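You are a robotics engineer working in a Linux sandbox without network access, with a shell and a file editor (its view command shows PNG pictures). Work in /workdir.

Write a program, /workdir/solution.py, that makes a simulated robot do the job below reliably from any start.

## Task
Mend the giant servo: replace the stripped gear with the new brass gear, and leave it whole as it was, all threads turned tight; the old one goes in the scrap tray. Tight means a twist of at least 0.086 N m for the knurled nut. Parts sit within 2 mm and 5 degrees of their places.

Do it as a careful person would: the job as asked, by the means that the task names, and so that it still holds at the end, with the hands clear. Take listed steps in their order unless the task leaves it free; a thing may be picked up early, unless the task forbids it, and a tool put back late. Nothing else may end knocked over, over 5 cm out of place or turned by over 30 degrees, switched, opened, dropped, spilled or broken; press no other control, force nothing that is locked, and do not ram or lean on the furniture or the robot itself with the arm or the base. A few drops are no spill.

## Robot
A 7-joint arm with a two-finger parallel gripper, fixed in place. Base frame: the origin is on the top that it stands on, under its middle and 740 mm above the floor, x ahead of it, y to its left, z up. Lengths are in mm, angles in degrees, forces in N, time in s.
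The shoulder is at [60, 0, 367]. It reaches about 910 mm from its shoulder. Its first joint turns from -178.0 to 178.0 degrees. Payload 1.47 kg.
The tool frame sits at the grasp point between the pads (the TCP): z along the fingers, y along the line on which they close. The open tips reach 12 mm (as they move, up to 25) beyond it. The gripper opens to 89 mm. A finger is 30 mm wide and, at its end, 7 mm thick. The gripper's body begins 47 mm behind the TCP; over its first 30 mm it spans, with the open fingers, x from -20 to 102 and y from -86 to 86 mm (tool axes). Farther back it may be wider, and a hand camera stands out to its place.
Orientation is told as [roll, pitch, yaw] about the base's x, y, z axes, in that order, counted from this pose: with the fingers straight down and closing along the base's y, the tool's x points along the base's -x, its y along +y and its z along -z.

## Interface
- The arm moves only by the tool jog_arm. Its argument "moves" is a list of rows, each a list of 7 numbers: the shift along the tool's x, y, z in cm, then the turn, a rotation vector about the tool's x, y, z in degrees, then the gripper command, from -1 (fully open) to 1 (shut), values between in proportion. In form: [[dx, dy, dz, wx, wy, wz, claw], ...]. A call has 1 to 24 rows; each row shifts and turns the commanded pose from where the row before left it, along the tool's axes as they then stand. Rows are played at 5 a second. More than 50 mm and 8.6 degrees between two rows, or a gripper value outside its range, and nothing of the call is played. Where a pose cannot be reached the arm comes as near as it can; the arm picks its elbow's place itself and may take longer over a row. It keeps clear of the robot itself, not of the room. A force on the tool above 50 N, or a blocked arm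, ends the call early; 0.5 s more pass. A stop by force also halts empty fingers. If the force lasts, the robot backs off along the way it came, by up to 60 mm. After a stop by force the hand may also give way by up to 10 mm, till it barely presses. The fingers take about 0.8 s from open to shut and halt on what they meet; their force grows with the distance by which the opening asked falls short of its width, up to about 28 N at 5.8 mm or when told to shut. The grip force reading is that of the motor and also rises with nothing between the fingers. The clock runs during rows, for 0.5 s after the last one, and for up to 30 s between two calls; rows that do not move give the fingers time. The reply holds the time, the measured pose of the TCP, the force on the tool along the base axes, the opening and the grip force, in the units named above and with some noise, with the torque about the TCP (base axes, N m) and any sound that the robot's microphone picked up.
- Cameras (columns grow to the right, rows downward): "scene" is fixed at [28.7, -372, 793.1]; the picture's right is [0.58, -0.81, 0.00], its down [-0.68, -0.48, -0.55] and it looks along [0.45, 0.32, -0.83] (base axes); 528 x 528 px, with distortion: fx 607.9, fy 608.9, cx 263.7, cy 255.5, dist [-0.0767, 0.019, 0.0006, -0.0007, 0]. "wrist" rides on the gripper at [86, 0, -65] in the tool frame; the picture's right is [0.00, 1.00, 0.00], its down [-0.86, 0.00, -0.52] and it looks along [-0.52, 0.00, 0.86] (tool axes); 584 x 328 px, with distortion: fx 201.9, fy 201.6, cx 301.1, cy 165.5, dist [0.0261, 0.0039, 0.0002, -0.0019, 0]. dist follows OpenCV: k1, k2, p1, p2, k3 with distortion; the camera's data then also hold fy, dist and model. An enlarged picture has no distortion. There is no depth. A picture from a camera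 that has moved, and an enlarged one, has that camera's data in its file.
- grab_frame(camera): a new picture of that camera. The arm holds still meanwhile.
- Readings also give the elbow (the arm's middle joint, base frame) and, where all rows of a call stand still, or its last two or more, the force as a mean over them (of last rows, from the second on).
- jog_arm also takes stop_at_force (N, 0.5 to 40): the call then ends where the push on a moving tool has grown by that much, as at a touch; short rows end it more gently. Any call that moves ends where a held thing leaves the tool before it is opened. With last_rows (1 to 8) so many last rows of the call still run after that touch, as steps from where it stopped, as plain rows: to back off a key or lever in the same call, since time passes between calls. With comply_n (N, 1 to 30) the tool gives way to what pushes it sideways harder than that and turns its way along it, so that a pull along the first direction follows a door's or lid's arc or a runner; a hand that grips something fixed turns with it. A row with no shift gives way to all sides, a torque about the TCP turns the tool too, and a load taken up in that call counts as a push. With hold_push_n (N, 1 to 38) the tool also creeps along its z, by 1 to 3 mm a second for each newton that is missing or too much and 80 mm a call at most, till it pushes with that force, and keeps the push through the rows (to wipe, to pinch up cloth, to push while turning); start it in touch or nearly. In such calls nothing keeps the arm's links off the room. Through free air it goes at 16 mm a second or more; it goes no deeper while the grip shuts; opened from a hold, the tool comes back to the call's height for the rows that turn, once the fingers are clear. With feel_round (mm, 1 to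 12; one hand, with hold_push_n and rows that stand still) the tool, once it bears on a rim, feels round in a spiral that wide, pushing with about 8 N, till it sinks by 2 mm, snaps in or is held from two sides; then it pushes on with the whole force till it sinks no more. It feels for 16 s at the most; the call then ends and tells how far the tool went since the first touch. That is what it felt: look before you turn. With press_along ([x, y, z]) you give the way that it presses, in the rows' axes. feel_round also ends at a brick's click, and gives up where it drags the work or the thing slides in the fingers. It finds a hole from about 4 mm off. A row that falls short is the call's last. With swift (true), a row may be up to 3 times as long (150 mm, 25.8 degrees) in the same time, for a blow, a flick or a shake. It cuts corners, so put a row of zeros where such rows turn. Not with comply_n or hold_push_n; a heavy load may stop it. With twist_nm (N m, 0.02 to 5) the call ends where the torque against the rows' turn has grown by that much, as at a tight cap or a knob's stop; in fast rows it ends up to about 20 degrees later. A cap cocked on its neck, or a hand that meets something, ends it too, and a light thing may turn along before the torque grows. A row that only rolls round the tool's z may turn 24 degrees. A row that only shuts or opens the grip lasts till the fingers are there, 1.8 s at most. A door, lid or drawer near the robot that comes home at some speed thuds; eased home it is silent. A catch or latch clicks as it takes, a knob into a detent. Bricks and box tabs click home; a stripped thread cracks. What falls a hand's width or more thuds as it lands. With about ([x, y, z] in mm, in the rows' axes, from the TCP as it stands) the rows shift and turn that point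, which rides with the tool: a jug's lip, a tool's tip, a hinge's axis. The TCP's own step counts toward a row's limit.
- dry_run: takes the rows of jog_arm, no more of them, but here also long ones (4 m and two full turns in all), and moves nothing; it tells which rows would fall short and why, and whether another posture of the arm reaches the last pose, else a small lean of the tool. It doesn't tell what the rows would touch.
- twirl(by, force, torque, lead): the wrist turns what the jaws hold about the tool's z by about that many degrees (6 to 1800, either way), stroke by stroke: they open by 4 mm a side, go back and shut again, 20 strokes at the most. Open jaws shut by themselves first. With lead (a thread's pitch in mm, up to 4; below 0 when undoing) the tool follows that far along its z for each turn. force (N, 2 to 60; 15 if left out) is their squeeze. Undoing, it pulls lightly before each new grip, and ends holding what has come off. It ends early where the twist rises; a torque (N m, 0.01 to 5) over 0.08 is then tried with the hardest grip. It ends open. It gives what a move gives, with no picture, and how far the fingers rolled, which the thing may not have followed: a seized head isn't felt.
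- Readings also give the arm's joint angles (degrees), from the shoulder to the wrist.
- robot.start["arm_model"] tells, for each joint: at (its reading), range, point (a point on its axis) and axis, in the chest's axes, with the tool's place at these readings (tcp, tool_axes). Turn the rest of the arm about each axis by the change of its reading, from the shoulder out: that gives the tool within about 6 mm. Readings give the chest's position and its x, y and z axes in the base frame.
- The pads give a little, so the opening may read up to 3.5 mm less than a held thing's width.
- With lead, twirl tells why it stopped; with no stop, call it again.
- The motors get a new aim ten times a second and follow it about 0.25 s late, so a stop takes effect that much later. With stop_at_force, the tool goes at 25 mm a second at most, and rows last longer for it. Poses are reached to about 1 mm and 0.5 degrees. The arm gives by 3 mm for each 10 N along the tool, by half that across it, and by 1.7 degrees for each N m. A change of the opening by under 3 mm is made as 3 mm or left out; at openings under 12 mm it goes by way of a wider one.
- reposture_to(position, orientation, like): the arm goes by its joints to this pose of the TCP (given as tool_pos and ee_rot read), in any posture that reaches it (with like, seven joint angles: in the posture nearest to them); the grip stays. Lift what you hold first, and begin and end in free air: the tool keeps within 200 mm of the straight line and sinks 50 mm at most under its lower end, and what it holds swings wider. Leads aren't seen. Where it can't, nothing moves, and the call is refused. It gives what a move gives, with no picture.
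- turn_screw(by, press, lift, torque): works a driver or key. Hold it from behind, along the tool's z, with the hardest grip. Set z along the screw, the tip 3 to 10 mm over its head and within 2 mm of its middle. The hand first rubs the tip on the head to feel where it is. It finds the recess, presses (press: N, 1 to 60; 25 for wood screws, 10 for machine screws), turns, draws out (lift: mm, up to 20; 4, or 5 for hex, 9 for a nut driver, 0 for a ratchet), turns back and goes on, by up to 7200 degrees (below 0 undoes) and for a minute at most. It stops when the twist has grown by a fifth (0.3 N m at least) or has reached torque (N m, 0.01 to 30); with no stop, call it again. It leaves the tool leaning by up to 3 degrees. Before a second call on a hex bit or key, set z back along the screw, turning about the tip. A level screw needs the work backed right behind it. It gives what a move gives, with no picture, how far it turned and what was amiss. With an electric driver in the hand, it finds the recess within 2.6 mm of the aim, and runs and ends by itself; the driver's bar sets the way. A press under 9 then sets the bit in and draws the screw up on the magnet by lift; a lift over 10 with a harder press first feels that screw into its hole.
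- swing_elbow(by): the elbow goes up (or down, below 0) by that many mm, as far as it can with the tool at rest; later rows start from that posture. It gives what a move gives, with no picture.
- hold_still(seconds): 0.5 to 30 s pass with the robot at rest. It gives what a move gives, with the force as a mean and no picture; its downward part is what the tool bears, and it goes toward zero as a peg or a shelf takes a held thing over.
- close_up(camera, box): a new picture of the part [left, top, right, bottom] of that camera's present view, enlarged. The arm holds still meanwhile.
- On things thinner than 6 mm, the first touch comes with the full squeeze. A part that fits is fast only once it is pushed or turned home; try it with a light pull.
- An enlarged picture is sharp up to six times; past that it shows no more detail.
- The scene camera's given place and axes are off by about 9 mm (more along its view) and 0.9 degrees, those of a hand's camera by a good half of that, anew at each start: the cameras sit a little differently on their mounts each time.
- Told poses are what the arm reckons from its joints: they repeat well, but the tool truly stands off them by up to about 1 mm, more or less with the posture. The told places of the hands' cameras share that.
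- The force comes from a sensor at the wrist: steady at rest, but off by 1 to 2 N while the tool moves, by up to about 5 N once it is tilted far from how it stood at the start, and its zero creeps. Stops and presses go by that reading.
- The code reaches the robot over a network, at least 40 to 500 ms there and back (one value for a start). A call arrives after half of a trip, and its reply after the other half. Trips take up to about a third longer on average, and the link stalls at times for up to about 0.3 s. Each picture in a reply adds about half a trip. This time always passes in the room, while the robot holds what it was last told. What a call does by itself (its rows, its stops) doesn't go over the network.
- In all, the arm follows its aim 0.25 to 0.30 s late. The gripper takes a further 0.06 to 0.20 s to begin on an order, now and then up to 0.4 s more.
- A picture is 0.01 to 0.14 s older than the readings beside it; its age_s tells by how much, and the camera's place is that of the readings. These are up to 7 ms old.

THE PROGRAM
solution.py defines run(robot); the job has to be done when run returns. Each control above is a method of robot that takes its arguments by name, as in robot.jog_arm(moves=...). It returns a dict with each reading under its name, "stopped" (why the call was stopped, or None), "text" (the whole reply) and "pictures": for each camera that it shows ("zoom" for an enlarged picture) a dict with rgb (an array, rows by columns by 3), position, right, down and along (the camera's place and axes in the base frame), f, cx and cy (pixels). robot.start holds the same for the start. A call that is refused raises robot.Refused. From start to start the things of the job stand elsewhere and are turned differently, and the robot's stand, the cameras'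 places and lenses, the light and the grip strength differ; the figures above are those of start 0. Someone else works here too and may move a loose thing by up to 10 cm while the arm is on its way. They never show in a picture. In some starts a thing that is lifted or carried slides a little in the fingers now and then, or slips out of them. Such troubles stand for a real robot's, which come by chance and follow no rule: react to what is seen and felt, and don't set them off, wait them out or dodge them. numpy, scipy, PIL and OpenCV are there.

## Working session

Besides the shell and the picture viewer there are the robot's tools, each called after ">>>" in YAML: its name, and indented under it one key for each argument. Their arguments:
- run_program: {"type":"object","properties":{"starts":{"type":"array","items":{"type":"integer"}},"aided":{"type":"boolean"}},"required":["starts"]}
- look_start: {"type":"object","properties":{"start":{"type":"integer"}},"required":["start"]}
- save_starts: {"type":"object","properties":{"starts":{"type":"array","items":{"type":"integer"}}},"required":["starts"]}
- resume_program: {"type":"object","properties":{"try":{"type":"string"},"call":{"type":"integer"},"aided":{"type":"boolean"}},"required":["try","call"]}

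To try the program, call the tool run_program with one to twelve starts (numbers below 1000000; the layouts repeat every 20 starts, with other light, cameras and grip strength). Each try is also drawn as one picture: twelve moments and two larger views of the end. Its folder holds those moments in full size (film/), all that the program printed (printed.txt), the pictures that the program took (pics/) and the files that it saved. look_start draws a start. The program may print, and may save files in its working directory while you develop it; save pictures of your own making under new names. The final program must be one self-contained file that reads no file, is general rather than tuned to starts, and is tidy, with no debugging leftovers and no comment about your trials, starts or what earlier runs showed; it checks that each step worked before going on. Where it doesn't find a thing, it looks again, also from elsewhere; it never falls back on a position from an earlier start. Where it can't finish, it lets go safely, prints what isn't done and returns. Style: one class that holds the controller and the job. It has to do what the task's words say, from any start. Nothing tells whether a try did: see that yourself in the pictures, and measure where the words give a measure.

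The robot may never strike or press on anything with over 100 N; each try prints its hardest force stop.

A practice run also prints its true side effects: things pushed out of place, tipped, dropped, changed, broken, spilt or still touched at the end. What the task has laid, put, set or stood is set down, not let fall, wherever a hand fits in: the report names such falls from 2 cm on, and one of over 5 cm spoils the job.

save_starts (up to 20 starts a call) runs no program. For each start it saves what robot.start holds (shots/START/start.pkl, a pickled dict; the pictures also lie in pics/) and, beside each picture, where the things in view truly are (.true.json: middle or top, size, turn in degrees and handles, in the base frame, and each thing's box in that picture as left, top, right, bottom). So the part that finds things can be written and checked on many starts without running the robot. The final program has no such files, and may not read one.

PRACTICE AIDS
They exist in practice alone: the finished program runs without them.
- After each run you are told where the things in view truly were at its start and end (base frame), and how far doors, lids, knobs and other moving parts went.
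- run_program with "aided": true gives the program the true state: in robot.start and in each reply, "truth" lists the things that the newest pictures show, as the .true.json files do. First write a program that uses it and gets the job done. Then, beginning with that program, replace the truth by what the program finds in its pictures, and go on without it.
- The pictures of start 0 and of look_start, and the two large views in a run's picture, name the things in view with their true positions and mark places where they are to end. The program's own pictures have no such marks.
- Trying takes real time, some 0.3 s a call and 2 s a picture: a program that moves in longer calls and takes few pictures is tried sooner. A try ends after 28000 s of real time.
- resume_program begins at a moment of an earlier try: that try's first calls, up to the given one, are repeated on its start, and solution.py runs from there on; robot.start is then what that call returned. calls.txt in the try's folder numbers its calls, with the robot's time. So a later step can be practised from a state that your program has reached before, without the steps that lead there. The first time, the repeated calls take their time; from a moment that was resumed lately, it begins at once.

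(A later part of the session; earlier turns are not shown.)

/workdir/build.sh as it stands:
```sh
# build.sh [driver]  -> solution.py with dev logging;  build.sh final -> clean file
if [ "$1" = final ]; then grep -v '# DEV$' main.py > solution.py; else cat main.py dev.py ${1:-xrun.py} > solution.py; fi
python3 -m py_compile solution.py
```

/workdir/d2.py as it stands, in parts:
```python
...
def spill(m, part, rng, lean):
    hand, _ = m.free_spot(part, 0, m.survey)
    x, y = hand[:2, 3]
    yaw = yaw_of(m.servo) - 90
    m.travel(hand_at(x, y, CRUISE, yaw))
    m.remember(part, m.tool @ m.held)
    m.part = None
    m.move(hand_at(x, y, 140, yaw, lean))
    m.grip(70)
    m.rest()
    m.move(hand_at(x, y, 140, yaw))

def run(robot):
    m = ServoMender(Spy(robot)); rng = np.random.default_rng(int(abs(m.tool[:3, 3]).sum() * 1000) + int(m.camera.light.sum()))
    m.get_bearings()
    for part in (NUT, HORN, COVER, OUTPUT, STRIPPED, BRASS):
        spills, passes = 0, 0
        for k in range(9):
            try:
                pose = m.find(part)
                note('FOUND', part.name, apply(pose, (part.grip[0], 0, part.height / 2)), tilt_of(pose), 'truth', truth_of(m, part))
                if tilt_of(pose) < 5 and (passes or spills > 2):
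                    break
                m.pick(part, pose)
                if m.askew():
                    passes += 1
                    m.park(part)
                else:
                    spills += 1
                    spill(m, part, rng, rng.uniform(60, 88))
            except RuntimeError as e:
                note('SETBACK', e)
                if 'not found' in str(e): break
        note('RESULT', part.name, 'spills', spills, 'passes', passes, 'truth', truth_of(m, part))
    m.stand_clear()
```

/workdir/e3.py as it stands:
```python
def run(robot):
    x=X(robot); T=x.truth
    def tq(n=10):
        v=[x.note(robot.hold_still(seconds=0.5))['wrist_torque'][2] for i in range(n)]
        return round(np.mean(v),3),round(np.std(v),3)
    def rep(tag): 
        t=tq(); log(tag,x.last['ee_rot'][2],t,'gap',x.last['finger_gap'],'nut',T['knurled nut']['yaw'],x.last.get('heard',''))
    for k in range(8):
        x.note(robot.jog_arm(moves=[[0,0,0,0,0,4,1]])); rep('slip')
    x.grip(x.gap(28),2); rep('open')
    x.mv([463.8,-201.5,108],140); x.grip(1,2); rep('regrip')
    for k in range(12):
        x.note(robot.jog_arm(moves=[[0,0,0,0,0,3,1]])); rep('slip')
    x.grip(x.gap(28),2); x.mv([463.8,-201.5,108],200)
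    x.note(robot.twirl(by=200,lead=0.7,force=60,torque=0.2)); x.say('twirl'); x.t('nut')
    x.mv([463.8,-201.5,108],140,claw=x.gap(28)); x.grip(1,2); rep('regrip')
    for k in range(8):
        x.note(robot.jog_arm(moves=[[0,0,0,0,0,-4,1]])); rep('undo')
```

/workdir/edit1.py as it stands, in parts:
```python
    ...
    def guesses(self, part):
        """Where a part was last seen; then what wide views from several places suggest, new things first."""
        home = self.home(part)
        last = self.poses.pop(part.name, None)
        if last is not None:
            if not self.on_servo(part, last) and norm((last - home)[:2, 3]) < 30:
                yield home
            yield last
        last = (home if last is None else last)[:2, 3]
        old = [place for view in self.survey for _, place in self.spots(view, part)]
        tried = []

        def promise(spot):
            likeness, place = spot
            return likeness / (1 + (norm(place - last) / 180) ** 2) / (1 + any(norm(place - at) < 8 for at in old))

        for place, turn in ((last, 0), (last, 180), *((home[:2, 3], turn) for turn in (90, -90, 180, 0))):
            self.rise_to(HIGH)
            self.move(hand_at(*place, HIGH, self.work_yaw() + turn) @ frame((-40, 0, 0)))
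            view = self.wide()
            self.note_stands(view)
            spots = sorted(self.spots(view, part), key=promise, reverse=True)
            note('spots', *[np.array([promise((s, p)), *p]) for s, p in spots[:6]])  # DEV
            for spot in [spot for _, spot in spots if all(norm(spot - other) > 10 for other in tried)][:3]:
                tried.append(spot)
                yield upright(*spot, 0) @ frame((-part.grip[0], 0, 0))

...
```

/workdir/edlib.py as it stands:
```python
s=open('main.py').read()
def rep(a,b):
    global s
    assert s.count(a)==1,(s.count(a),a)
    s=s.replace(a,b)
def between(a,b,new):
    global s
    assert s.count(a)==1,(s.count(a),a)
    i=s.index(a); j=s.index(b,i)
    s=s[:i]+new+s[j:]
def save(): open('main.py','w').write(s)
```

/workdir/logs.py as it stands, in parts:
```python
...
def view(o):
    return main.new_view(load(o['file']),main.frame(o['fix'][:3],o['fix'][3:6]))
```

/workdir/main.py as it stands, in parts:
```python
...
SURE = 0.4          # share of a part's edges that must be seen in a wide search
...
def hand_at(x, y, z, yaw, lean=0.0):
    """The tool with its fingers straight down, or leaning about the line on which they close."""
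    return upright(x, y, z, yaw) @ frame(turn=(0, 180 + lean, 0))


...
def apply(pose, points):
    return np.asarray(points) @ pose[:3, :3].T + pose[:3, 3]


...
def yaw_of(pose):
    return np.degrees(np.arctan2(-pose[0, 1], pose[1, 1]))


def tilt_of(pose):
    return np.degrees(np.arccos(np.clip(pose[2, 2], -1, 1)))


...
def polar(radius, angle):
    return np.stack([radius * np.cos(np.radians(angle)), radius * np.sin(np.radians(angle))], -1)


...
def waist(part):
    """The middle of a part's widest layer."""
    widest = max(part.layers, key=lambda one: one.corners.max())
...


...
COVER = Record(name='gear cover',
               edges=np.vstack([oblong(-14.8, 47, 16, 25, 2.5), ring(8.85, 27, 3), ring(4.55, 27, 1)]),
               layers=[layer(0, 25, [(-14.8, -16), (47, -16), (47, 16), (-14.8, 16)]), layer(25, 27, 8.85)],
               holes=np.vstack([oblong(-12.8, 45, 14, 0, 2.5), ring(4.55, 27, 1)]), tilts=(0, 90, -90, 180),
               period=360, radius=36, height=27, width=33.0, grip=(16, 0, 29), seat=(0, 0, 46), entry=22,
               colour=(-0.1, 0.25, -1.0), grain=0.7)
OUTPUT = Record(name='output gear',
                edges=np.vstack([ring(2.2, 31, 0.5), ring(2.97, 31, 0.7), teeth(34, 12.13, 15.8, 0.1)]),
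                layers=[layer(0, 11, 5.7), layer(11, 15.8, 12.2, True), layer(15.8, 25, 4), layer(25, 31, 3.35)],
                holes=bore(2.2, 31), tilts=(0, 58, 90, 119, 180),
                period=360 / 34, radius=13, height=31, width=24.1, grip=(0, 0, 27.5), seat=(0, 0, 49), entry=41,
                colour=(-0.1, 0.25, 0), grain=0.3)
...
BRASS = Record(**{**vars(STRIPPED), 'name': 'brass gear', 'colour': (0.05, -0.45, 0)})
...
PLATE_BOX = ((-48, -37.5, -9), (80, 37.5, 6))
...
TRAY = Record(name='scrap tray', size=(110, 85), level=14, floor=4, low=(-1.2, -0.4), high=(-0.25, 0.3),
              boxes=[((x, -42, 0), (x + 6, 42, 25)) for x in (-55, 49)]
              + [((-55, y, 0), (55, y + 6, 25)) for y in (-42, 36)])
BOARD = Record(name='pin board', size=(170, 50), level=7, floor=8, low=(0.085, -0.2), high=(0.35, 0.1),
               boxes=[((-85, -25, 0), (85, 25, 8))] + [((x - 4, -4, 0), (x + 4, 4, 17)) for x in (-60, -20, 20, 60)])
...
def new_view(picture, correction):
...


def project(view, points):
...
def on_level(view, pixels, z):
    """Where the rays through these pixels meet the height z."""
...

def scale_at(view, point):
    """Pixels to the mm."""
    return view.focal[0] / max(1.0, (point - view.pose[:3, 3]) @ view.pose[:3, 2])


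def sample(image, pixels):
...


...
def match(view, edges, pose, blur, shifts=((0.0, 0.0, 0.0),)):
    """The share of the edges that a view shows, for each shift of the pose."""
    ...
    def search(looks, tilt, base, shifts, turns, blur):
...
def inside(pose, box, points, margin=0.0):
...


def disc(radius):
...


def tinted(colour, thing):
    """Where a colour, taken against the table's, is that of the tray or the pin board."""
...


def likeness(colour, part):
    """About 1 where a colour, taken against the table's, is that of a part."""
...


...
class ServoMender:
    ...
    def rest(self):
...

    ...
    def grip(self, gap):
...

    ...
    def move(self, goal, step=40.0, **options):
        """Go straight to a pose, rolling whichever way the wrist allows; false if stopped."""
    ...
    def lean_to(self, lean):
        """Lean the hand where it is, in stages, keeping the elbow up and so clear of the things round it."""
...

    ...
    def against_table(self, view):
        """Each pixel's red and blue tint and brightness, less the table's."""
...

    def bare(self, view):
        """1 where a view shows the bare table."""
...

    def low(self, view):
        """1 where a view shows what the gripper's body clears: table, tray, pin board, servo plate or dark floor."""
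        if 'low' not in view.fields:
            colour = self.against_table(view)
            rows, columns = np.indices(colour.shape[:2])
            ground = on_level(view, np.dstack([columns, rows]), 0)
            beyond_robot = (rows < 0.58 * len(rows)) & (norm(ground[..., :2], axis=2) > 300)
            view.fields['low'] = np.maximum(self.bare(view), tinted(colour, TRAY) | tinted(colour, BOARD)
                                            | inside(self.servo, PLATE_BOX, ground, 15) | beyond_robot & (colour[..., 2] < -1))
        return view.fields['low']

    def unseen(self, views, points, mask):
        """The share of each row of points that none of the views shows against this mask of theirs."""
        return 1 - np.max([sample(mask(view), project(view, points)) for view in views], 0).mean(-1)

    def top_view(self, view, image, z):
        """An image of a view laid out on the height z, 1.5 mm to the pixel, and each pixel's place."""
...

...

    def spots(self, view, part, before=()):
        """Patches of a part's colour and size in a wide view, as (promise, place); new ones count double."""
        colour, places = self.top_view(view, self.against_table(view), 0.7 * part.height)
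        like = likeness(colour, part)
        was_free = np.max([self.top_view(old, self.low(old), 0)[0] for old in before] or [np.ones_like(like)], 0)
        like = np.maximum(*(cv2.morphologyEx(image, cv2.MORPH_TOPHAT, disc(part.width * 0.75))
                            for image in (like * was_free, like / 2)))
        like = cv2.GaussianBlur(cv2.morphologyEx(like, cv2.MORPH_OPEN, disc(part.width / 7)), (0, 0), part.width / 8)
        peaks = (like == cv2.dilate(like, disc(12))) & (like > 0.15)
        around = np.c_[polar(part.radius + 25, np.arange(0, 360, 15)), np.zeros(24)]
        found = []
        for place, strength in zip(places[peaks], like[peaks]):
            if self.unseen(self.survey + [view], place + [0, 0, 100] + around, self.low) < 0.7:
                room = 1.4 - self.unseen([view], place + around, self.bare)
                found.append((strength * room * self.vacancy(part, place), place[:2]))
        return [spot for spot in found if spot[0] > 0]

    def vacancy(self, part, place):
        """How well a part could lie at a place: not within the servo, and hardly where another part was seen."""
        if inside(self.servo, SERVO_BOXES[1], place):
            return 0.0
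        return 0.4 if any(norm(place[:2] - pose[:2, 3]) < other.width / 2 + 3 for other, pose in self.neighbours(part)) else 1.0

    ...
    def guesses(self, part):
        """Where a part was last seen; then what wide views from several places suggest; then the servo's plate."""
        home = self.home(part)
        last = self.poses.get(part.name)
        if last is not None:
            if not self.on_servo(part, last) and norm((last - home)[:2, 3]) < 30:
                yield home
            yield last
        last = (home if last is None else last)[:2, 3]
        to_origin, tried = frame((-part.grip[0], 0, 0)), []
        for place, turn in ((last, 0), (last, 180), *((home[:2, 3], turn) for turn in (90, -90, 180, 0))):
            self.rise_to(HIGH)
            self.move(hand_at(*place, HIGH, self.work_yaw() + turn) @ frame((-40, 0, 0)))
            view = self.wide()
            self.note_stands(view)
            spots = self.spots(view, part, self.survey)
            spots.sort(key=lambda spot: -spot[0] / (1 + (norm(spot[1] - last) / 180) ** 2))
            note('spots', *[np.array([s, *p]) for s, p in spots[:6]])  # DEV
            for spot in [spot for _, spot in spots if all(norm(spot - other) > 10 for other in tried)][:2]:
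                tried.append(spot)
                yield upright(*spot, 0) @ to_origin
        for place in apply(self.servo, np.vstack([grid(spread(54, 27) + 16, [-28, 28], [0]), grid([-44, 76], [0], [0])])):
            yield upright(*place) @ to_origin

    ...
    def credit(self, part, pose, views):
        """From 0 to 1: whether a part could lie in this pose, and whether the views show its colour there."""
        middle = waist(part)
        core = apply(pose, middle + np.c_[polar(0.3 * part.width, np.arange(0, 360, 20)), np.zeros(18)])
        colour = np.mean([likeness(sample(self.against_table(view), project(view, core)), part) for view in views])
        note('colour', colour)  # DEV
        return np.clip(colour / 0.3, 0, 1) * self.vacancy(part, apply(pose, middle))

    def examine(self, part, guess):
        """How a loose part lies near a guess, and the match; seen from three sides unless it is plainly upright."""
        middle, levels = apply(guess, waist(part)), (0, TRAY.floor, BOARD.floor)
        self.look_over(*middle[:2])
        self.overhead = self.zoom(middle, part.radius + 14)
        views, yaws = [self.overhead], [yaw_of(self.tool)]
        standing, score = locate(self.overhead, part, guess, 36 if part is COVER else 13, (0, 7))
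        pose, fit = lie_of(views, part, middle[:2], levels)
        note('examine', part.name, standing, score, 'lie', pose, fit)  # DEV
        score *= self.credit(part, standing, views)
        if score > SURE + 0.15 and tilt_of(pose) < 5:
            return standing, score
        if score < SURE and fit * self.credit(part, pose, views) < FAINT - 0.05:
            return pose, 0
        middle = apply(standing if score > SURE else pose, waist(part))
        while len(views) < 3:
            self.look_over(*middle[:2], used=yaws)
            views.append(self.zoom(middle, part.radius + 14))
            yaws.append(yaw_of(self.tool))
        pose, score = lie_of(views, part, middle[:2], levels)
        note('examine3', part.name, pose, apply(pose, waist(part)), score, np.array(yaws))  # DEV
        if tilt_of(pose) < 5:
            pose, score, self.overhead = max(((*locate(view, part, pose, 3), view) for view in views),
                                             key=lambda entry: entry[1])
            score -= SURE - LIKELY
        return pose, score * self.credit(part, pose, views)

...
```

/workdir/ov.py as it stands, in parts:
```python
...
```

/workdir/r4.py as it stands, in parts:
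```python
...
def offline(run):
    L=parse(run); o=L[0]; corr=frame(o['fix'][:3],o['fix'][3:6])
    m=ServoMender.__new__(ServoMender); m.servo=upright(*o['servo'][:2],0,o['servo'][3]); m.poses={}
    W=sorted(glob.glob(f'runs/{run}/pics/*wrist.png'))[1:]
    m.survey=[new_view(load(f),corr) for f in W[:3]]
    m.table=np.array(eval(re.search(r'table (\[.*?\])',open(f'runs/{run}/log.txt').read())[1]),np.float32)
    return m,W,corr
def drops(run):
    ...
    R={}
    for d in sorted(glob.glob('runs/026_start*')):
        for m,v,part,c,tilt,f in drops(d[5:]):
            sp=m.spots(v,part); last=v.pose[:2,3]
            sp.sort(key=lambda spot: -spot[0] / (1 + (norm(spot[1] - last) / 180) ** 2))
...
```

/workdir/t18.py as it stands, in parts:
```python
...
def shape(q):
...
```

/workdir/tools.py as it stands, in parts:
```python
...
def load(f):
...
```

```bash
cd /workdir; sed -i 's/sp=m.spots(v,part); last/sp=m.spots(v,part,m.survey); last/; s/m.poses={}$/m.poses={}; m.stands={}/' r4.py; python3 r4.py; python3 - <<'EOF'
from r4 import *
m,W,corr=offline('027_start43')
for f in ('481','491','530'):
    v=new_view(load(f'runs/027_start43/pics/{f}_wrist.png'),corr)
    print(f,[(round(float(s),2),p.round().tolist()) for s,p in sorted(m.spots(v,OUTPUT,m.survey),key=lambda s:-s[0])[:6]])
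# brass in the survey
for d in sorted(glob.glob('runs/02[0256]_start*')):
    run=d[5:]
    try: m=offline(run)[0]
    except Exception as e: continue
    t=re.search(r'T brass gear (\[.*?\])',open(d+'/log.txt').read())
    sp=sorted((s for v in m.survey for s in m.spots(v,BRASS)),key=lambda s:-s[0])
    if t: print(run[9:],'%.0f'%norm(sp[0][1]-eval(t[1])[:2]),end=' | ')
EOF
```

```text
knurled nut 180:0(1.0) 180:0(1.4) 0:0(1.1) 180:0(0.9) 0:0(1.3) 90:0(1.0) 0:0(1.1) 90:17(0.6) 0:0(1.4) 0:0(1.4) 90:0(0.9) 0:0(1.1) 180:0(0.7) 180:0(1.2) 0:0(1.3) 90:0(0.7) 90:0(0.8)
horn 0:0(0.8) 0:0(0.5) 180:0(0.8) 0:0(1.1) 180:-41/161 0:0(1.1) 180:0(0.8) 0:0(1.2) 90:0(0.4) 0:0(1.0) 180:0(0.5) 0:0(1.0) 0:0(0.8) 180:0(1.1) 180:0(0.9) 0:0(1.0) 180:-47/187 0:0(1.1) 0:0(0.6) 180:0(1.0) 180:0(0.8) 0:0(0.7) 0:0(0.9) 180:0(0.8) 0:0(1.1) 180:-56/160
gear cover 0:0(1.0) 90:0(1.0) 0:0(0.9) 177:-41/209 0:0(1.0) 96:0(0.8) 0:0(1.1) 177:0(1.5) 0:0(1.0) 177:0(1.0) 0:0(1.0) 90:0(0.8) 0:0(0.8) 0:0(1.0) 177:0(1.2) 0:0(1.0) 96:0(0.9) 0:0(0.9) 177:0(0.9) 0:0(1.0) 177:0(1.3) 0:0(1.1) 160:0(1.2)
output gear 0:0(1.3) 90:0(0.6) 58:1(0.6) 58:2(0.7) 119:0(0.8) 0:0(1.2) 59:0(0.4) 119:0(0.7) 58:0(0.7) 0:0(1.3) 90:0(1.0) 0:0(1.1) 90:0(0.8) 119:0(0.5) 0:0(1.3)
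stripped gear 32:4(0.7) 32:0(0.8) 0:0(0.8) 133:-43/275 133:0(0.8) 33:0(0.6) 0:0(0.9) 133:-46/266 134:1(0.9) 0:0(0.9) 133:0(0.8) 33:0(0.7) 133:0(0.8) 90:7(0.8)
brass gear 32:0(1.6) 133:0(1.7) 133:0(1.3) 33:-43/300 133:0(1.6) 0:0(1.6) 0:-46/314 33:0(1.2) 0:0(1.7) 0:0(1.2) 0:0(1.6) 133:0(1.6) 133:0(1.5)
481 [(1.21, [565.0, -252.0]), (1.18, [547.0, -91.0]), (0.93, [236.0, 42.0]), (0.81, [253.0, -147.0]), (0.71, [478.0, -327.0]), (0.64, [439.0, -327.0])]
491 [(1.15, [568.0, -250.0]), (0.87, [700.0, -165.0]), (0.85, [545.0, -93.0]), (0.77, [694.0, -114.0]), (0.63, [494.0, -327.0]), (0.62, [520.0, -327.0])]
530 [(1.03, [475.0, -178.0]), (0.93, [698.0, -169.0]), (0.89, [692.0, -115.0]), (0.74, [548.0, -238.0]), (0.52, [74.0, 243.0]), (0.4, [301.0, -144.0])]
0 3 | 10 3 | 11 4 | 13 1 | 14 3 | 17 4 | 18 2 | 3 3 | 7 2 | 1 2 | 11 4 | 13 1 | 14 3 | 18 2 | 19 1 | 2 3 | 4 4 | 5 3 | 6 3 | 8 3 | 9 2 | 13 1 | 15 0 | 20 4 | 23 2 | 30 1 | 32 1 | 36 2 | 37 0 | 4 4 | 40 6 | 41 2 | 42 4 | 43 1 | 44 1 | 45 1 | 46 1 | 47 4 | 48 1 | 49 1 | 51 2 | 56 2 | 
```

```bash
cd /workdir; python3 - <<'EOF'
from r4 import *
m,W,corr=offline('027_start43'); part=OUTPUT
v=new_view(load('runs/027_start43/pics/481_wrist.png'),corr)
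colour, places = m.top_view(v, m.against_table(v), 0.7 * part.height)
like=likeness(colour,part)
free=np.max([m.top_view(o,m.bare(o),0)[0] for o in m.survey],0)
a=cv2.morphologyEx(like*free,cv2.MORPH_TOPHAT,disc(18))
b=cv2.GaussianBlur(cv2.morphologyEx(a, cv2.MORPH_OPEN, disc(part.width / 7)), (0, 0), part.width / 8)
im=np.hstack([np.clip(x[100:560,100:540],0,1)*255 for x in (like,free,b)]).astype(np.uint8)
cv2.imwrite('my/a.png',im)
place=np.array([526,130,21.]); around = np.c_[polar(part.radius + 25, np.arange(0, 360, 15)), np.zeros(24)]
print(m.unseen(m.survey+[v],place+[0,0,100]+around,m.bare),m.unseen([v],place+around,m.bare))
EOF
```

```text
0.99780273 0.4583333
```

View /workdir/my/a.png

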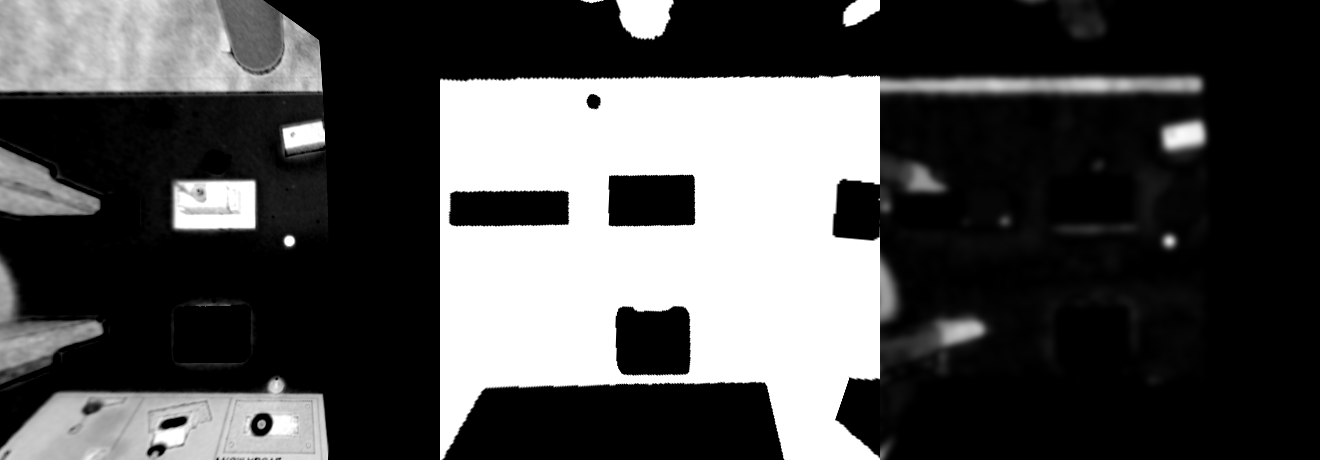

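```bash
cd /workdir; cat > edit3.py <<'EOF'
from edlib import *
between("    def low(self, view):","    def unseen(",'''    def ground(self, view):
        """1 where a view shows the table, the tray or the pin board."""
        colour = self.against_table(view)
        return np.maximum(self.bare(view), tinted(colour, TRAY) | tinted(colour, BOARD))

    def low(self, view):
        """1 where a view shows what the gripper's body clears: the ground, the servo's plate or the dark floor."""
        if 'low' not in view.fields:
            places, dark = footprints(view), self.against_table(view)[..., 2] < -1
            floor = dark & ~finger_zone(view) & (norm(places[..., :2], axis=2) > 300)
            view.fields['low'] = np.maximum(self.ground(view), floor | inside(self.servo, PLATE_BOX, places, 15))
        return view.fields['low']

''')
rep('''def scale_at(view, point):''','''def footprints(view):
    """Where each pixel's ray meets the table."""
    return on_level(view, np.dstack(np.indices(view.light.shape[:2])[::-1]), 0)


def finger_zone(view):
    """The rows of a wide wrist view that the fingers reach into."""
    return np.arange(len(view.light))[:, None] > 0.58 * len(view.light)


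def scale_at(view, point):''')
between("    def spots(self, view, part, before=()):","    def vacancy(",'''    def spots(self, view, part, before=()):
        """Patches of a part's colour and size in a wide view, as (promise, place); new ones count double."""
        colour = self.against_table(view)
        like = likeness(colour, part) * ~(finger_zone(view) & (colour[..., 2] < -0.8))
        was_free = np.max([sample(self.ground(old), project(old, footprints(view))) for old in before] or 1, 0)
        both, places = self.top_view(view, np.dstack([like * was_free, like / 2]).astype(np.float32), 0.7 * part.height)
        like = cv2.morphologyEx(both, cv2.MORPH_TOPHAT, disc(part.width * 0.75)).max(2)
        like = cv2.GaussianBlur(cv2.morphologyEx(like, cv2.MORPH_OPEN, disc(part.width / 7)), (0, 0), part.width / 8)
        peaks = (like == cv2.dilate(like, disc(12))) & (like > 0.15)
        around = np.c_[polar(part.radius + 25, np.arange(0, 360, 15)), np.zeros(24)]
        found = []
        for place, strength in zip(places[peaks], like[peaks]):
            if self.unseen(self.survey, place * [1, 1, 0] + around, self.ground) < 0.65:
                room = 1.4 - self.unseen([view], place + around, self.ground)
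                found.append((strength * room * self.vacancy(part, place), place[:2]))
        return [spot for spot in found if spot[0] > 0]

''')
save()
EOF
python3 edit3.py; python3 r4.py; cat > r7.py <<'EOF'
from r4 import *
m,W,corr=offline('027_start43')
for f in ('481','491','530'):
    v=new_view(load(f'runs/027_start43/pics/{f}_wrist.png'),corr)
    print(f,[(round(float(s),2),p.round().tolist()) for s,p in sorted(m.spots(v,OUTPUT,m.survey),key=lambda s:-s[0])[:6]])
for d in sorted(glob.glob('runs/02[0256]_start*')):
    run=d[5:]
    try: m=offline(run)[0]
    except Exception as e: continue
    t=re.search(r'T brass gear (\[.*?\])',open(d+'/log.txt').read())
    sp=sorted((s for v in m.survey for s in m.spots(v,BRASS)),key=lambda s:-s[0])
    if t: print(run[9:],'%.0f'%norm(sp[0][1]-eval(t[1])[:2]),'%.1f/%.1f'%(sp[0][0],max([s for s,p in sp if norm(p-sp[0][1])>15]+[0])),end=' | ')
EOF
python3 r7.py
```

```text
knurled nut 180:0(1.0) 180:0(1.4) 0:0(1.1) 180:0(0.9) 0:0(1.3) 90:0(1.0) 0:0(1.1) 90:12(0.6) 0:0(1.4) 0:0(1.4) 90:1(0.9) 0:0(1.1) 180:0(0.7) 180:0(1.2) 0:0(1.3) 90:0(0.8) 90:0(0.8)
horn 0:0(0.8) 0:0(0.5) 180:0(0.8) 0:0(1.1) 180:-41/161 0:0(1.1) 180:0(0.8) 0:0(1.2) 90:0(0.4) 0:0(1.0) 180:0(0.5) 0:0(1.0) 0:0(0.8) 180:0(1.1) 180:0(0.9) 0:0(1.0) 180:-47/187 0:0(1.1) 0:0(0.6) 180:0(1.0) 180:0(0.8) 0:0(0.7) 0:0(0.9) 180:0(0.8) 0:0(1.1) 180:-56/160
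gear cover 0:0(1.0) 90:0(1.0) 0:0(0.9) 177:0(0.6) 0:0(1.0) 96:0(0.8) 0:0(1.1) 177:0(1.5) 0:0(1.0) 177:0(1.0) 0:0(1.0) 90:0(0.8) 0:0(0.8) 0:0(1.0) 177:0(1.2) 0:0(1.0) 96:0(0.9) 0:0(0.9) 177:0(1.1) 0:0(1.0) 177:0(1.3) 0:0(1.1) 160:0(1.6)
output gear 0:0(1.3) 90:0(0.7) 58:1(0.7) 58:1(0.7) 119:0(0.8) 0:0(1.2) 59:0(0.6) 119:0(0.7) 58:0(0.7) 0:0(1.3) 90:0(1.0) 0:0(1.1) 90:0(0.8) 119:0(0.6) 0:0(1.3)
stripped gear 32:5(0.7) 32:0(0.8) 0:0(0.8) 133:4(0.6) 133:0(0.8) 33:0(0.6) 0:0(0.9) 133:-46/266 134:0(0.9) 0:0(0.9) 133:0(0.8) 33:0(0.8) 133:0(0.8) 90:5(0.8)
brass gear 32:0(1.6) 133:0(1.7) 133:0(1.6) 33:-43/300 133:0(1.6) 0:0(1.6) 0:-46/314 33:0(1.6) 0:0(1.7) 0:0(1.3) 0:0(1.6) 133:0(1.6) 133:0(1.5)
481 [(1.21, [565.0, -252.0]), (1.18, [547.0, -91.0]), (0.57, [134.0, 213.0]), (0.44, [106.0, 258.0]), (0.43, [353.0, -285.0]), (0.39, [304.0, -136.0])]
491 [(1.15, [568.0, -250.0]), (0.85, [545.0, -93.0]), (0.73, [787.0, -157.0]), (0.38, [701.0, -168.0]), (0.35, [526.0, 129.0]), (0.3, [485.0, -117.0])]
530 [(0.84, [808.0, -75.0]), (0.82, [788.0, -103.0]), (0.74, [548.0, -238.0]), (0.51, [476.0, -178.0]), (0.47, [301.0, -144.0]), (0.38, [701.0, -171.0])]
0 3 1.4/0.4 | 10 3 1.6/0.4 | 11 4 1.5/0.4 | 13 1 1.5/0.4 | 14 3 1.6/0.3 | 17 4 1.0/0.4 | 18 2 1.3/0.3 | 3 3 1.4/0.3 | 7 2 1.6/0.4 | 1 2 1.7/0.4 | 11 4 1.5/0.4 | 13 1 1.5/0.4 | 14 3 1.6/0.3 | 18 2 1.2/0.3 | 19 1 1.6/0.4 | 2 3 1.7/0.3 | 4 4 1.6/0.4 | 5 3 1.6/0.5 | 6 3 1.6/0.4 | 8 3 1.7/0.4 | 9 2 1.6/0.4 | 13 1 1.5/0.4 | 15 0 1.7/0.5 | 20 4 1.4/0.3 | 23 2 1.4/0.3 | 30 1 1.6/0.4 | 32 1 1.6/0.3 | 36 2 1.6/0.3 | 37 0 1.0/0.3 | 4 4 1.6/0.3 | 40 6 1.4/0.2 | 41 2 1.6/0.4 | 42 4 1.6/0.3 | 43 1 1.5/0.3 | 44 1 1.7/0.3 | 45 1 1.6/0.3 | 46 1 1.6/0.3 | 47 4 1.6/0.4 | 48 5 1.2/0.4 | 49 1 1.6/0.2 | 51 2 1.5/0.4 | 56 2 1.6/0.4 | 
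```

```bash
cd /workdir; cat > r8.py <<'EOF'
from r4 import *
ims=[]
for d in sorted(glob.glob('runs/026_start*')):
    for m,v,part,c,tilt,f in drops(d[5:]):
        sp=m.spots(v,part,m.survey); last=v.pose[:2,3]
        sp.sort(key=lambda spot: -spot[0] / (1 + (norm(spot[1] - last) / 180) ** 2))
        r=[k for k,(s,p) in enumerate(sp) if norm(p-c[:2])<(9 if part is not COVER else 25)]
        if not r or r[0]>1:
            im=cv2.imread(f)
            for k,(s,p) in enumerate(sp[:6]):
                q=project(v,np.array([*p,.7*part.height])).astype(int); cv2.circle(im,tuple(q),9,(0,0,255)); cv2.putText(im,'%d:%.1f'%(k,s),tuple(q+8),0,.4,(255,0,255))
            cv2.circle(im,tuple(project(v,c).astype(int)),13,(0,255,0)); cv2.putText(im,part.name,(5,320),0,.5,(0,255,255)); ims.append(im)
ims+= [ims[0]*0]*(-len(ims)%3)
cv2.imwrite('my/a.png',np.vstack([np.hstack(ims[i:i+3]) for i in range(0,len(ims),3)]))
EOF
python3 r8.py
```

```text
(no output)
```

View /workdir/my/a.png

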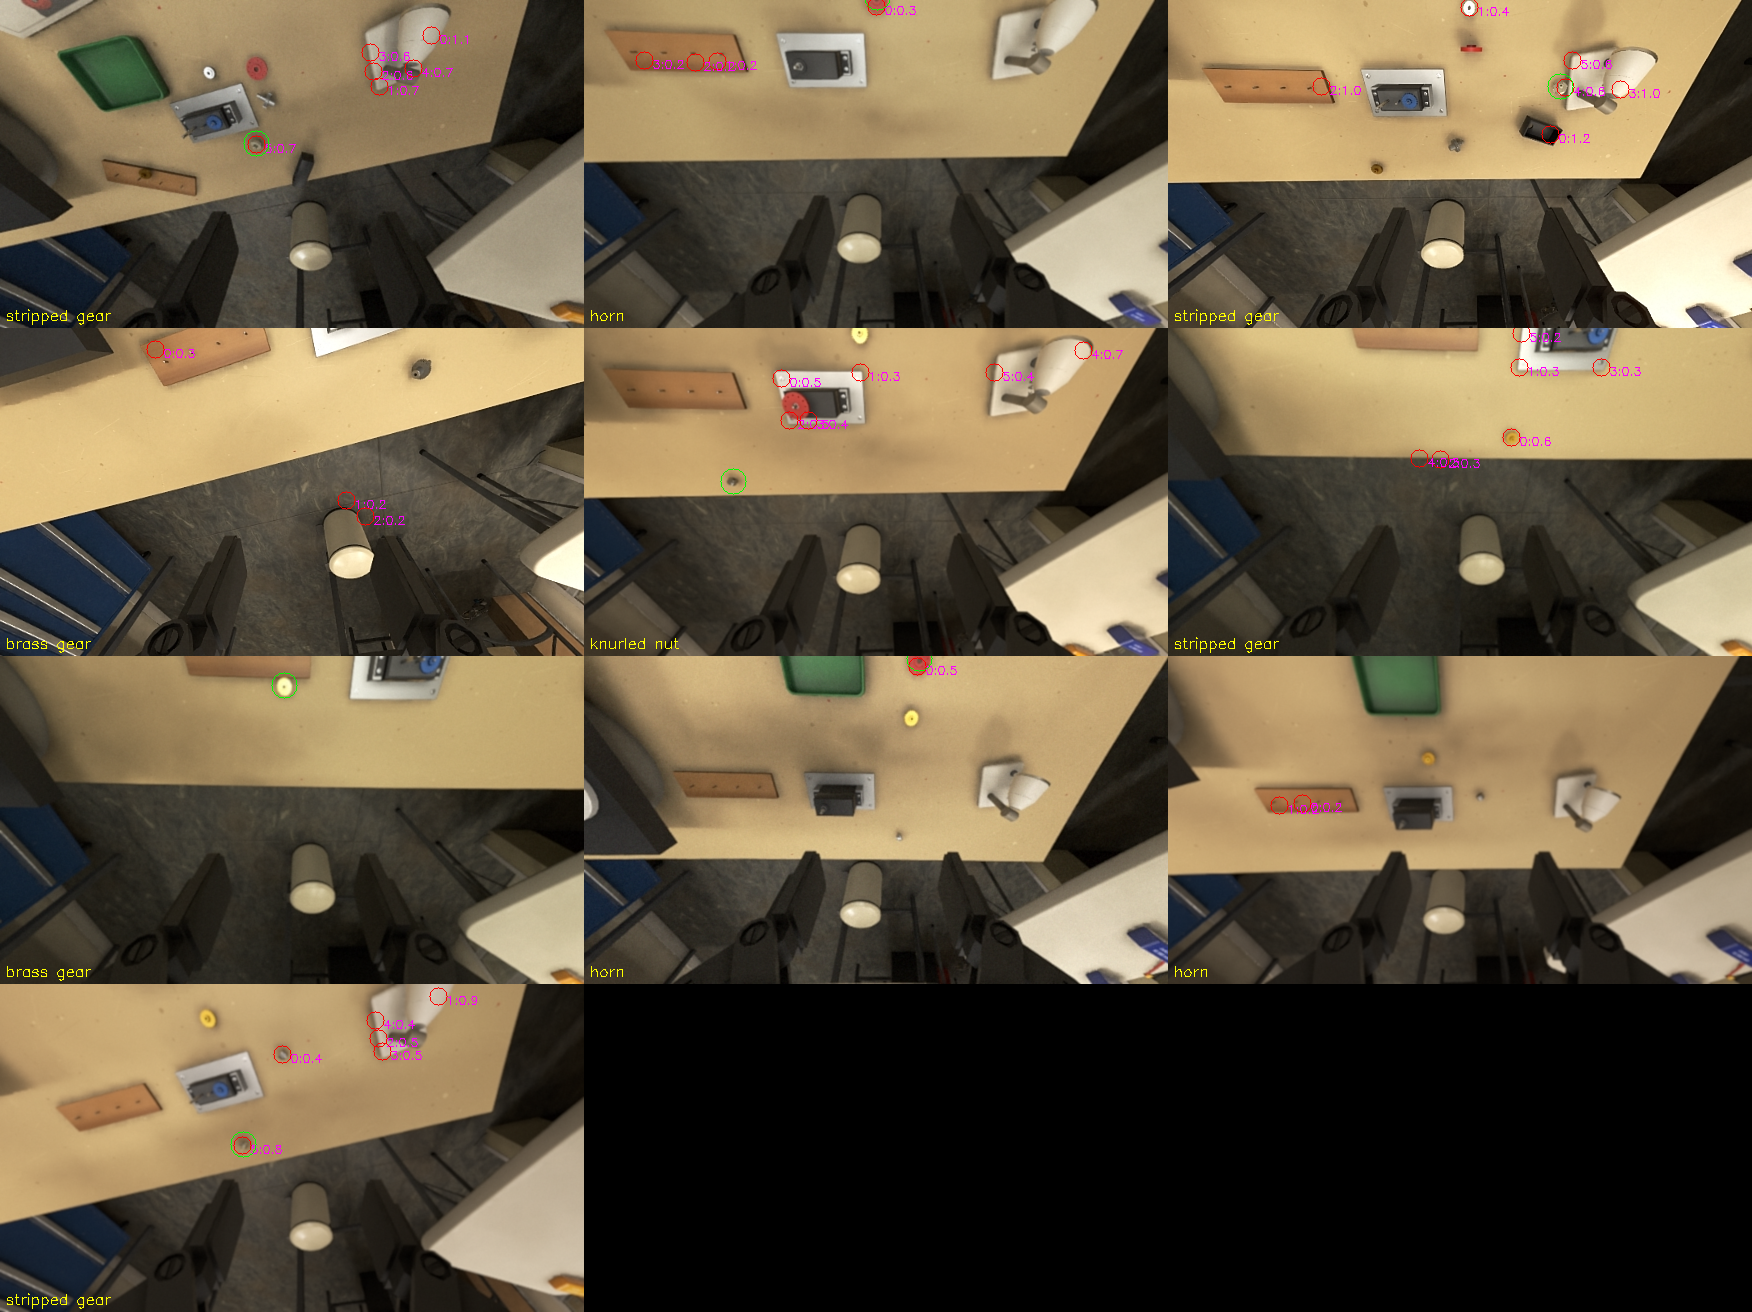

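```bash
cd /workdir; cat > edit4.py <<'EOF'
from edlib import *
rep("-spot[0] / (1 + (norm(spot[1] - last) / 180) ** 2))","-spot[0] / np.hypot(180, norm(spot[1] - last)))")
rep("for other in tried)][:2]:","for other in tried)][:3]:")
rep("colour = np.mean([likeness(sample(self.against_table(view), project(view, core)), part) for view in views])",
    "colour = max(likeness(sample(self.against_table(view), project(view, core)), part).mean() for view in views)")
rep('''        score *= self.credit(part, standing, views)
        if score > SURE + 0.15 and tilt_of(pose) < 5:
''','''        if score * self.credit(part, standing, views) > SURE + 0.15 and tilt_of(pose) < 5:
''')
rep('''        middle = apply(standing if score > SURE else pose, waist(part))
''','''        middle = apply(standing if score > SURE else pose, waist(part))
''')
save()
EOF
python3 edit4.py; python3 - <<'EOF'
s=open('/workdir/d2.py').read()
s=s.replace('''    m.move(hand_at(x, y, 140, yaw, lean))
    m.grip(70)
    m.rest()
    m.move(hand_at(x, y, 140, yaw))
''','''    m.lean_to(lean)
    m.grip(70)
    m.rest()
    m.lean_to(0)
''').replace("for k in range(9):\n","for k in range(8):\n            if m.reply['time'] > 1500: return\n").replace("rng.uniform(60, 88)","rng.uniform(50, 80)")
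s=s.replace("yaw = yaw_of(m.servo) - 90","yaw = np.degrees(np.arctan2(y, x)) - 80")
open('/workdir/d2.py','w').write(s)
EOF
bash build.sh d2.py
```

```text
(no output)
```

>>> run_program:
  starts: [41,42,43,44,48,50]
  aided: true

```text
start 41: the program ran to its end; ended at 1508 s after 741 calls; force stops 0; side effects: none; picture: runs/028_start41/film.png
truly, at the start (base frame, mm): brass gear middle [507.0, -7.0, 8.0], turned 156.0 degrees; round servo horn middle [464.0, -102.0, 78.0], turned 0.0 degrees; gear cover middle [480.0, -102.0, 60.0], turned 0.0 degrees; knurled nut middle [464.0, -102.0, 87.0], turned 0.0 degrees; scrap tray top [480.0, 98.0, 4.0], turned 0.0 degrees; leaflet middle [560.0, 270.0, 133.0], turned -3.0 degrees; scrap tray middle [480.0, 98.0, 13.0], turned 0.0 degrees
truly, at the end (base frame, mm): motor gear middle [496.0, -102.0, 54.0], turned 0.0 degrees; brass gear middle [404.0, 25.0, 9.0], turned -77.0 degrees; output gear middle [588.0, -245.0, 16.0], turned -109.0 degrees; round servo horn middle [371.0, 126.0, 4.0], turned 120.0 degrees; gear cover middle [360.0, -197.0, 14.0], turned 178.0 degrees; knurled nut middle [596.0, 17.0, 6.0], turned 40.0 degrees; stripped gear middle [624.0, 91.0, 8.0], turned -73.0 degrees; scrap tray middle [476.0, 95.0, 13.0], turned -1.0 degrees; small battery light middle [780.0, -82.0, 50.0], turned 98.0 degrees; leaflet middle [560.0, 270.0, 133.0], turned -3.0 degrees; pin board middle [270.0, -92.0, 9.0], turned 0.0 degrees

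start 42: the program ran to its end; ended at 1474 s after 729 calls; force stops 0; side effects: none; picture: runs/028_start42/film.png
truly, at the start (base frame, mm): brass gear middle [235.0, 342.0, 8.0], turned 104.0 degrees; round servo horn middle [400.0, 397.0, 78.0], turned 45.0 degrees; gear cover middle [412.0, 409.0, 60.0], turned 45.0 degrees; knurled nut middle [400.0, 397.0, 87.0], turned 45.0 degrees; scrap tray top [369.0, 502.0, 4.0], turned 62.0 degrees; pin board middle [256.0, 267.0, 9.0], turned 45.0 degrees
truly, at the end (base frame, mm): motor gear middle [423.0, 420.0, 54.0], turned 45.0 degrees; brass gear middle [423.0, 291.0, 8.0], turned -46.0 degrees; output gear middle [510.0, 674.0, 13.0], turned 177.0 degrees; round servo horn middle [583.0, 396.0, 4.0], turned 123.0 degrees; gear cover middle [258.0, 442.0, 14.0], turned 45.0 degrees; knurled nut middle [367.0, 234.0, 6.0], turned -26.0 degrees; stripped gear middle [507.0, 379.0, 8.0], turned -110.0 degrees; scrap tray top [370.0, 502.0, 4.0], turned 62.0 degrees; pin board middle [256.0, 267.0, 9.0], turned 45.0 degrees; scrap tray middle [370.0, 502.0, 13.0], turned 62.0 degrees; small battery light middle [610.0, 635.0, 50.0], turned 143.0 degrees; leaflet middle [195.0, 646.0, 133.0], turned 61.0 degrees

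start 43: the program ran to its end; ended at 1607 s after 730 calls; force stops 0; side effects: none; picture: runs/028_start43/film.png
truly, at the start (base frame, mm): brass gear middle [345.0, -299.0, 8.0], turned -89.0 degrees; round servo horn middle [414.0, -152.0, 78.0], turned 0.0 degrees; gear cover middle [430.0, -152.0, 60.0], turned 0.0 degrees; knurled nut middle [414.0, -152.0, 87.0], turned 0.0 degrees; scrap tray top [430.0, 48.0, 4.0], turned 0.0 degrees; scrap tray middle [430.0, 48.0, 13.0], turned 0.0 degrees; leaflet middle [390.0, 217.0, 133.0], turned -1.0 degrees; small battery light middle [730.0, -132.0, 50.0], turned 98.0 degrees; pin board middle [220.0, -142.0, 9.0], turned 0.0 degrees
truly, at the end (base frame, mm): motor gear middle [446.0, -152.0, 54.0], turned 0.0 degrees; brass gear middle [345.0, -299.0, 8.0], turned -89.0 degrees; output gear middle [548.0, -257.0, 16.0], turned 62.0 degrees; round servo horn middle [336.0, 37.0, 4.0], turned -81.0 degrees; gear cover middle [315.0, -43.0, 14.0], turned -90.0 degrees; knurled nut middle [507.0, -55.0, 6.0], turned 40.0 degrees; stripped gear middle [247.0, -271.0, 8.0], turned 32.0 degrees; scrap tray top [430.0, 48.0, 4.0], turned 0.0 degrees; pin board middle [220.0, -142.0, 9.0], turned 0.0 degrees; scrap tray middle [430.0, 48.0, 13.0], turned 0.0 degrees

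start 44: the program ran to its end; ended at 1555 s after 725 calls; force stops 0; side effects: giant nut on the floor; picture: runs/028_start44/film.png
truly, at the start (base frame, mm): brass gear middle [234.0, -74.0, 8.0], turned 33.0 degrees; round servo horn middle [414.0, -2.0, 78.0], turned 0.0 degrees; gear cover middle [430.0, -2.0, 60.0], turned 0.0 degrees; knurled nut middle [414.0, -2.0, 87.0], turned 0.0 degrees; scrap tray top [430.0, 198.0, 4.0], turned 0.0 degrees; pin board middle [220.0, 8.0, 9.0], turned 0.0 degrees
truly, at the end (base frame, mm): motor gear middle [446.0, -2.0, 54.0], turned 0.0 degrees; brass gear middle [365.0, 96.0, 8.0], turned 6.0 degrees; output gear middle [543.0, 44.0, 16.0], turned 139.0 degrees; round servo horn middle [501.0, 135.0, 4.0], turned -90.0 degrees; gear cover middle [596.0, 118.0, 14.0], turned 10.0 degrees; stripped gear middle [463.0, 86.0, 8.0], turned -134.0 degrees; scrap tray top [429.0, 199.0, 4.0], turned 0.0 degrees; scrap tray middle [429.0, 199.0, 13.0], turned 0.0 degrees; pin board middle [220.0, 8.0, 9.0], turned 0.0 degrees; leaflet middle [431.0, 370.0, 133.0], turned 1.0 degrees; small battery light middle [730.0, 18.0, 50.0], turned 98.0 degrees

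start 48: the program ran to its end; ended at 1528 s after 813 calls; force stops 0; side effects: none; picture: runs/028_start48/film.png
truly, at the start (base frame, mm): brass gear middle [267.0, -202.0, 16.0], turned 47.0 degrees; round servo horn middle [464.0, -152.0, 78.0], turned 0.0 degrees; gear cover middle [480.0, -152.0, 60.0], turned 0.0 degrees; knurled nut middle [464.0, -152.0, 87.0], turned 0.0 degrees; scrap tray top [385.0, -59.0, 4.0], turned -177.0 degrees; leaflet middle [443.0, 150.0, 133.0], turned -9.0 degrees; scrap tray middle [385.0, -59.0, 13.0], turned -177.0 degrees; pin board middle [242.0, -185.0, 9.0], turned 3.0 degrees
truly, at the end (base frame, mm): motor gear middle [496.0, -152.0, 54.0], turned 0.0 degrees; brass gear middle [267.0, -202.0, 16.0], turned 47.0 degrees; output gear middle [598.0, -9.0, 16.0], turned 11.0 degrees; round servo horn middle [604.0, -134.0, 4.0], turned -135.0 degrees; gear cover middle [323.0, -264.0, 14.0], turned 90.0 degrees; knurled nut middle [594.0, -211.0, 6.0], turned 37.0 degrees; stripped gear middle [637.0, -65.0, 8.0], turned -157.0 degrees; scrap tray top [385.0, -59.0, 4.0], turned -177.0 degrees; small battery light middle [780.0, -132.0, 50.0], turned 98.0 degrees; scrap tray middle [385.0, -59.0, 13.0], turned -177.0 degrees; leaflet middle [443.0, 153.0, 133.0], turned -8.0 degrees; pin board middle [242.0, -185.0, 9.0], turned 3.0 degrees

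start 50: the program ran to its end; ended at 1234 s after 635 calls; force stops 0; side effects: none; picture: runs/028_start50/film.png
truly, at the start (base frame, mm): brass gear middle [357.0, -148.0, 8.0], turned -98.0 degrees; round servo horn middle [514.0, -52.0, 78.0], turned 0.0 degrees; gear cover middle [530.0, -52.0, 60.0], turned 0.0 degrees; knurled nut middle [514.0, -52.0, 87.0], turned 0.0 degrees; scrap tray top [530.0, 148.0, 4.0], turned 0.0 degrees; leaflet middle [531.0, 320.0, 133.0], turned 3.0 degrees; pin board middle [320.0, -42.0, 9.0], turned 0.0 degrees; scrap tray middle [530.0, 148.0, 13.0], turned 0.0 degrees
truly, at the end (base frame, mm): motor gear middle [546.0, -52.0, 54.0], turned 0.0 degrees; brass gear middle [349.0, 82.0, 8.0], turned 87.0 degrees; output gear middle [438.0, 106.0, 16.0], turned -161.0 degrees; round servo horn middle [328.0, 173.0, 4.0], turned -155.0 degrees; gear cover middle [622.0, -160.0, 14.0], turned 164.0 degrees; knurled nut middle [595.0, 58.0, 6.0], turned 18.0 degrees; stripped gear middle [521.0, 50.0, 8.0], turned -113.0 degrees; scrap tray top [530.0, 148.0, 4.0], turned 0.0 degrees; pin board middle [320.0, -42.0, 9.0], turned 0.0 degrees; scrap tray middle [530.0, 148.0, 13.0], turned 0.0 degrees; leaflet middle [532.0, 326.0, 133.0], turned 2.0 degrees
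```

```bash
cd /workdir; cat > brief.py <<'EOF'
import re,sys,glob
for f in sorted(glob.glob('runs/%s*/log.txt'%sys.argv[1])):
    out=[]; t=0; E=999
    for l in open(f):
        m=re.match(r'\s+#\d+ ([\d.]+) ',l)
        if m: t=float(m[1])
        m=re.search(r' E ([\d.]+)',l)
        if m: E=min(E,float(m[1]))
        if l.startswith('FOUND'):
            m=re.match(r'FOUND (.*?) (\[.*?\]) (\S+) truth \((\[.*?\]), \S+ (\S+)\)',l)
            if not m: out.append('F?'); continue
            import numpy as np
            e=np.linalg.norm((np.array(eval(m[2]))-eval(m[4]))[:2]); tl=float(m[3]); tt=float(m[5])
            out.append('%.0f'%tl+('(true %.0f)'%tt if abs(tl-tt)>6 else '')+('!%.0fmm'%e if e>4 else ''))
        elif l.startswith('set down'): out.append('>L%s'%re.search(r'lean (\S+?)\.',l)[1])
        elif l.startswith('SETBACK'): out.append('[%s]'%' '.join(l.split()[-4:]))
        elif l.startswith('RESULT'): out.append('= %s t%.0f\n  '%(l.split()[1],t))
        elif 'T leaflet' in l: out.append('LEAF')
        elif 'was blocked' in l: out.append('BLOCKED')
        elif 'SHORT' in l: out.append('SHORT')
    print(f[5:-8],'min elbow',E,'\n  ',*out)
EOF
python3 brief.py 028
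```

```text
028_start41 min elbow 345.1 
   LEAF 0 90 >L68 0 = knurled t241
   0 180 [could not be gripped] 180!11mm [could not be gripped] 180 [could not be gripped] 180 [could not be gripped] 180!5mm [out of the fingers] 180 [out of the fingers] 180 >L68 = horn t556
   0 180(true 169) >L68 180 >L68 90 >L68 0 = gear t925
   0 58 >L-28 58 >L-28 58 >L-28 58 >L-28 58 >L57 0 = output t1300
   0 90 >L68 0 = stripped t1471
   0
028_start42 min elbow 291.9 
   LEAF 0 90 >L-28 0 = knurled t234
   0 0 90 SHORT SHORT SHORT >L68 0 = horn t391
   0 0 LEAF [could not be gripped] 0 >L0 0 = gear t579
   0 SHORT SHORT SHORT SHORT 58 SHORT SHORT SHORT SHORT SHORT SHORT SHORT [could not be gripped] SHORT SHORT SHORT 58 SHORT SHORT SHORT SHORT SHORT SHORT SHORT [could not be gripped] SHORT SHORT SHORT 58 SHORT SHORT SHORT SHORT SHORT SHORT [could not be gripped] SHORT SHORT SHORT 58 SHORT SHORT SHORT SHORT SHORT SHORT [could not be gripped] SHORT SHORT SHORT 58 SHORT SHORT SHORT SHORT SHORT [could not be gripped] SHORT SHORT SHORT 58 SHORT SHORT SHORT SHORT SHORT [could not be gripped] SHORT SHORT SHORT 58 SHORT SHORT SHORT SHORT SHORT [could not be gripped] = output t910
   0 133 >L68 133 >L68 133 >L-28 133 >L68 90 >L-28 32 >L31 0 = stripped t1345
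   0 32 >L31 0 = brass t1470
  
028_start43 min elbow 253.0 
   LEAF 0 90 >L68 180 >L68 90 >L-28 0 = knurled t338
   0 0 90 >L68 0 = horn t510
   0 SHORT SHORT 0 SHORT SHORT >L0 0 = gear t631
   0 SHORT SHORT SHORT SHORT SHORT SHORT LEAF SHORT SHORT SHORT 90!596mm SHORT SHORT SHORT SHORT SHORT SHORT SHORT [could not be gripped] SHORT SHORT SHORT SHORT SHORT SHORT SHORT SHORT SHORT SHORT SHORT SHORT SHORT 90 >L68 0 = output t1395
   0 0 SHORT 90 >L68
028_start44 min elbow 374.1 
   LEAF 0 0 SHORT SHORT SHORT SHORT SHORT [nut was not found] = knurled t534
   0 0 0 0 = horn t692
   0 180 >L68 180 >L68 90 >L68 0 = gear t1089
   0 90 >L68 0 = output t1239
   0 32 >L31 0 = stripped t1362
   0 133 >L68 32 >L31
028_start48 min elbow 291.9 
   LEAF 0 0 SHORT SHORT SHORT SHORT SHORT 0(true 90)!231mm [where it was seen] SHORT SHORT SHORT SHORT SHORT LEAF SHORT 90 >L68 0 = knurled t645
   0 0 180 LEAF SHORT SHORT SHORT SHORT >L68 180 SHORT SHORT SHORT >L68 180(true 166) [could not be gripped] 180(true 165) [out of the fingers] 180 [out of the fingers] 0 = horn t983
   0 90!15mm >L-28 0 = gear t1143
   0 119 >L68 58 >L-28 58 >L58 0 = output t1406
   0 32 >L30
028_start50 min elbow 387.9 
   LEAF 0 90 >L-28 0 = knurled t214
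   0 0 90 >L68 0 = horn t368
   0 90 >L68 0 = gear t555
   0 58 >L18 58 >L54 58 >L57 0 = output t842
   0 90 LEAF [could not be gripped] 90 LEAF LEAF >L-28 32 >L32 0 = stripped t1065
   0 32 >L6 32 >L31 0 = brass t1229
  
```

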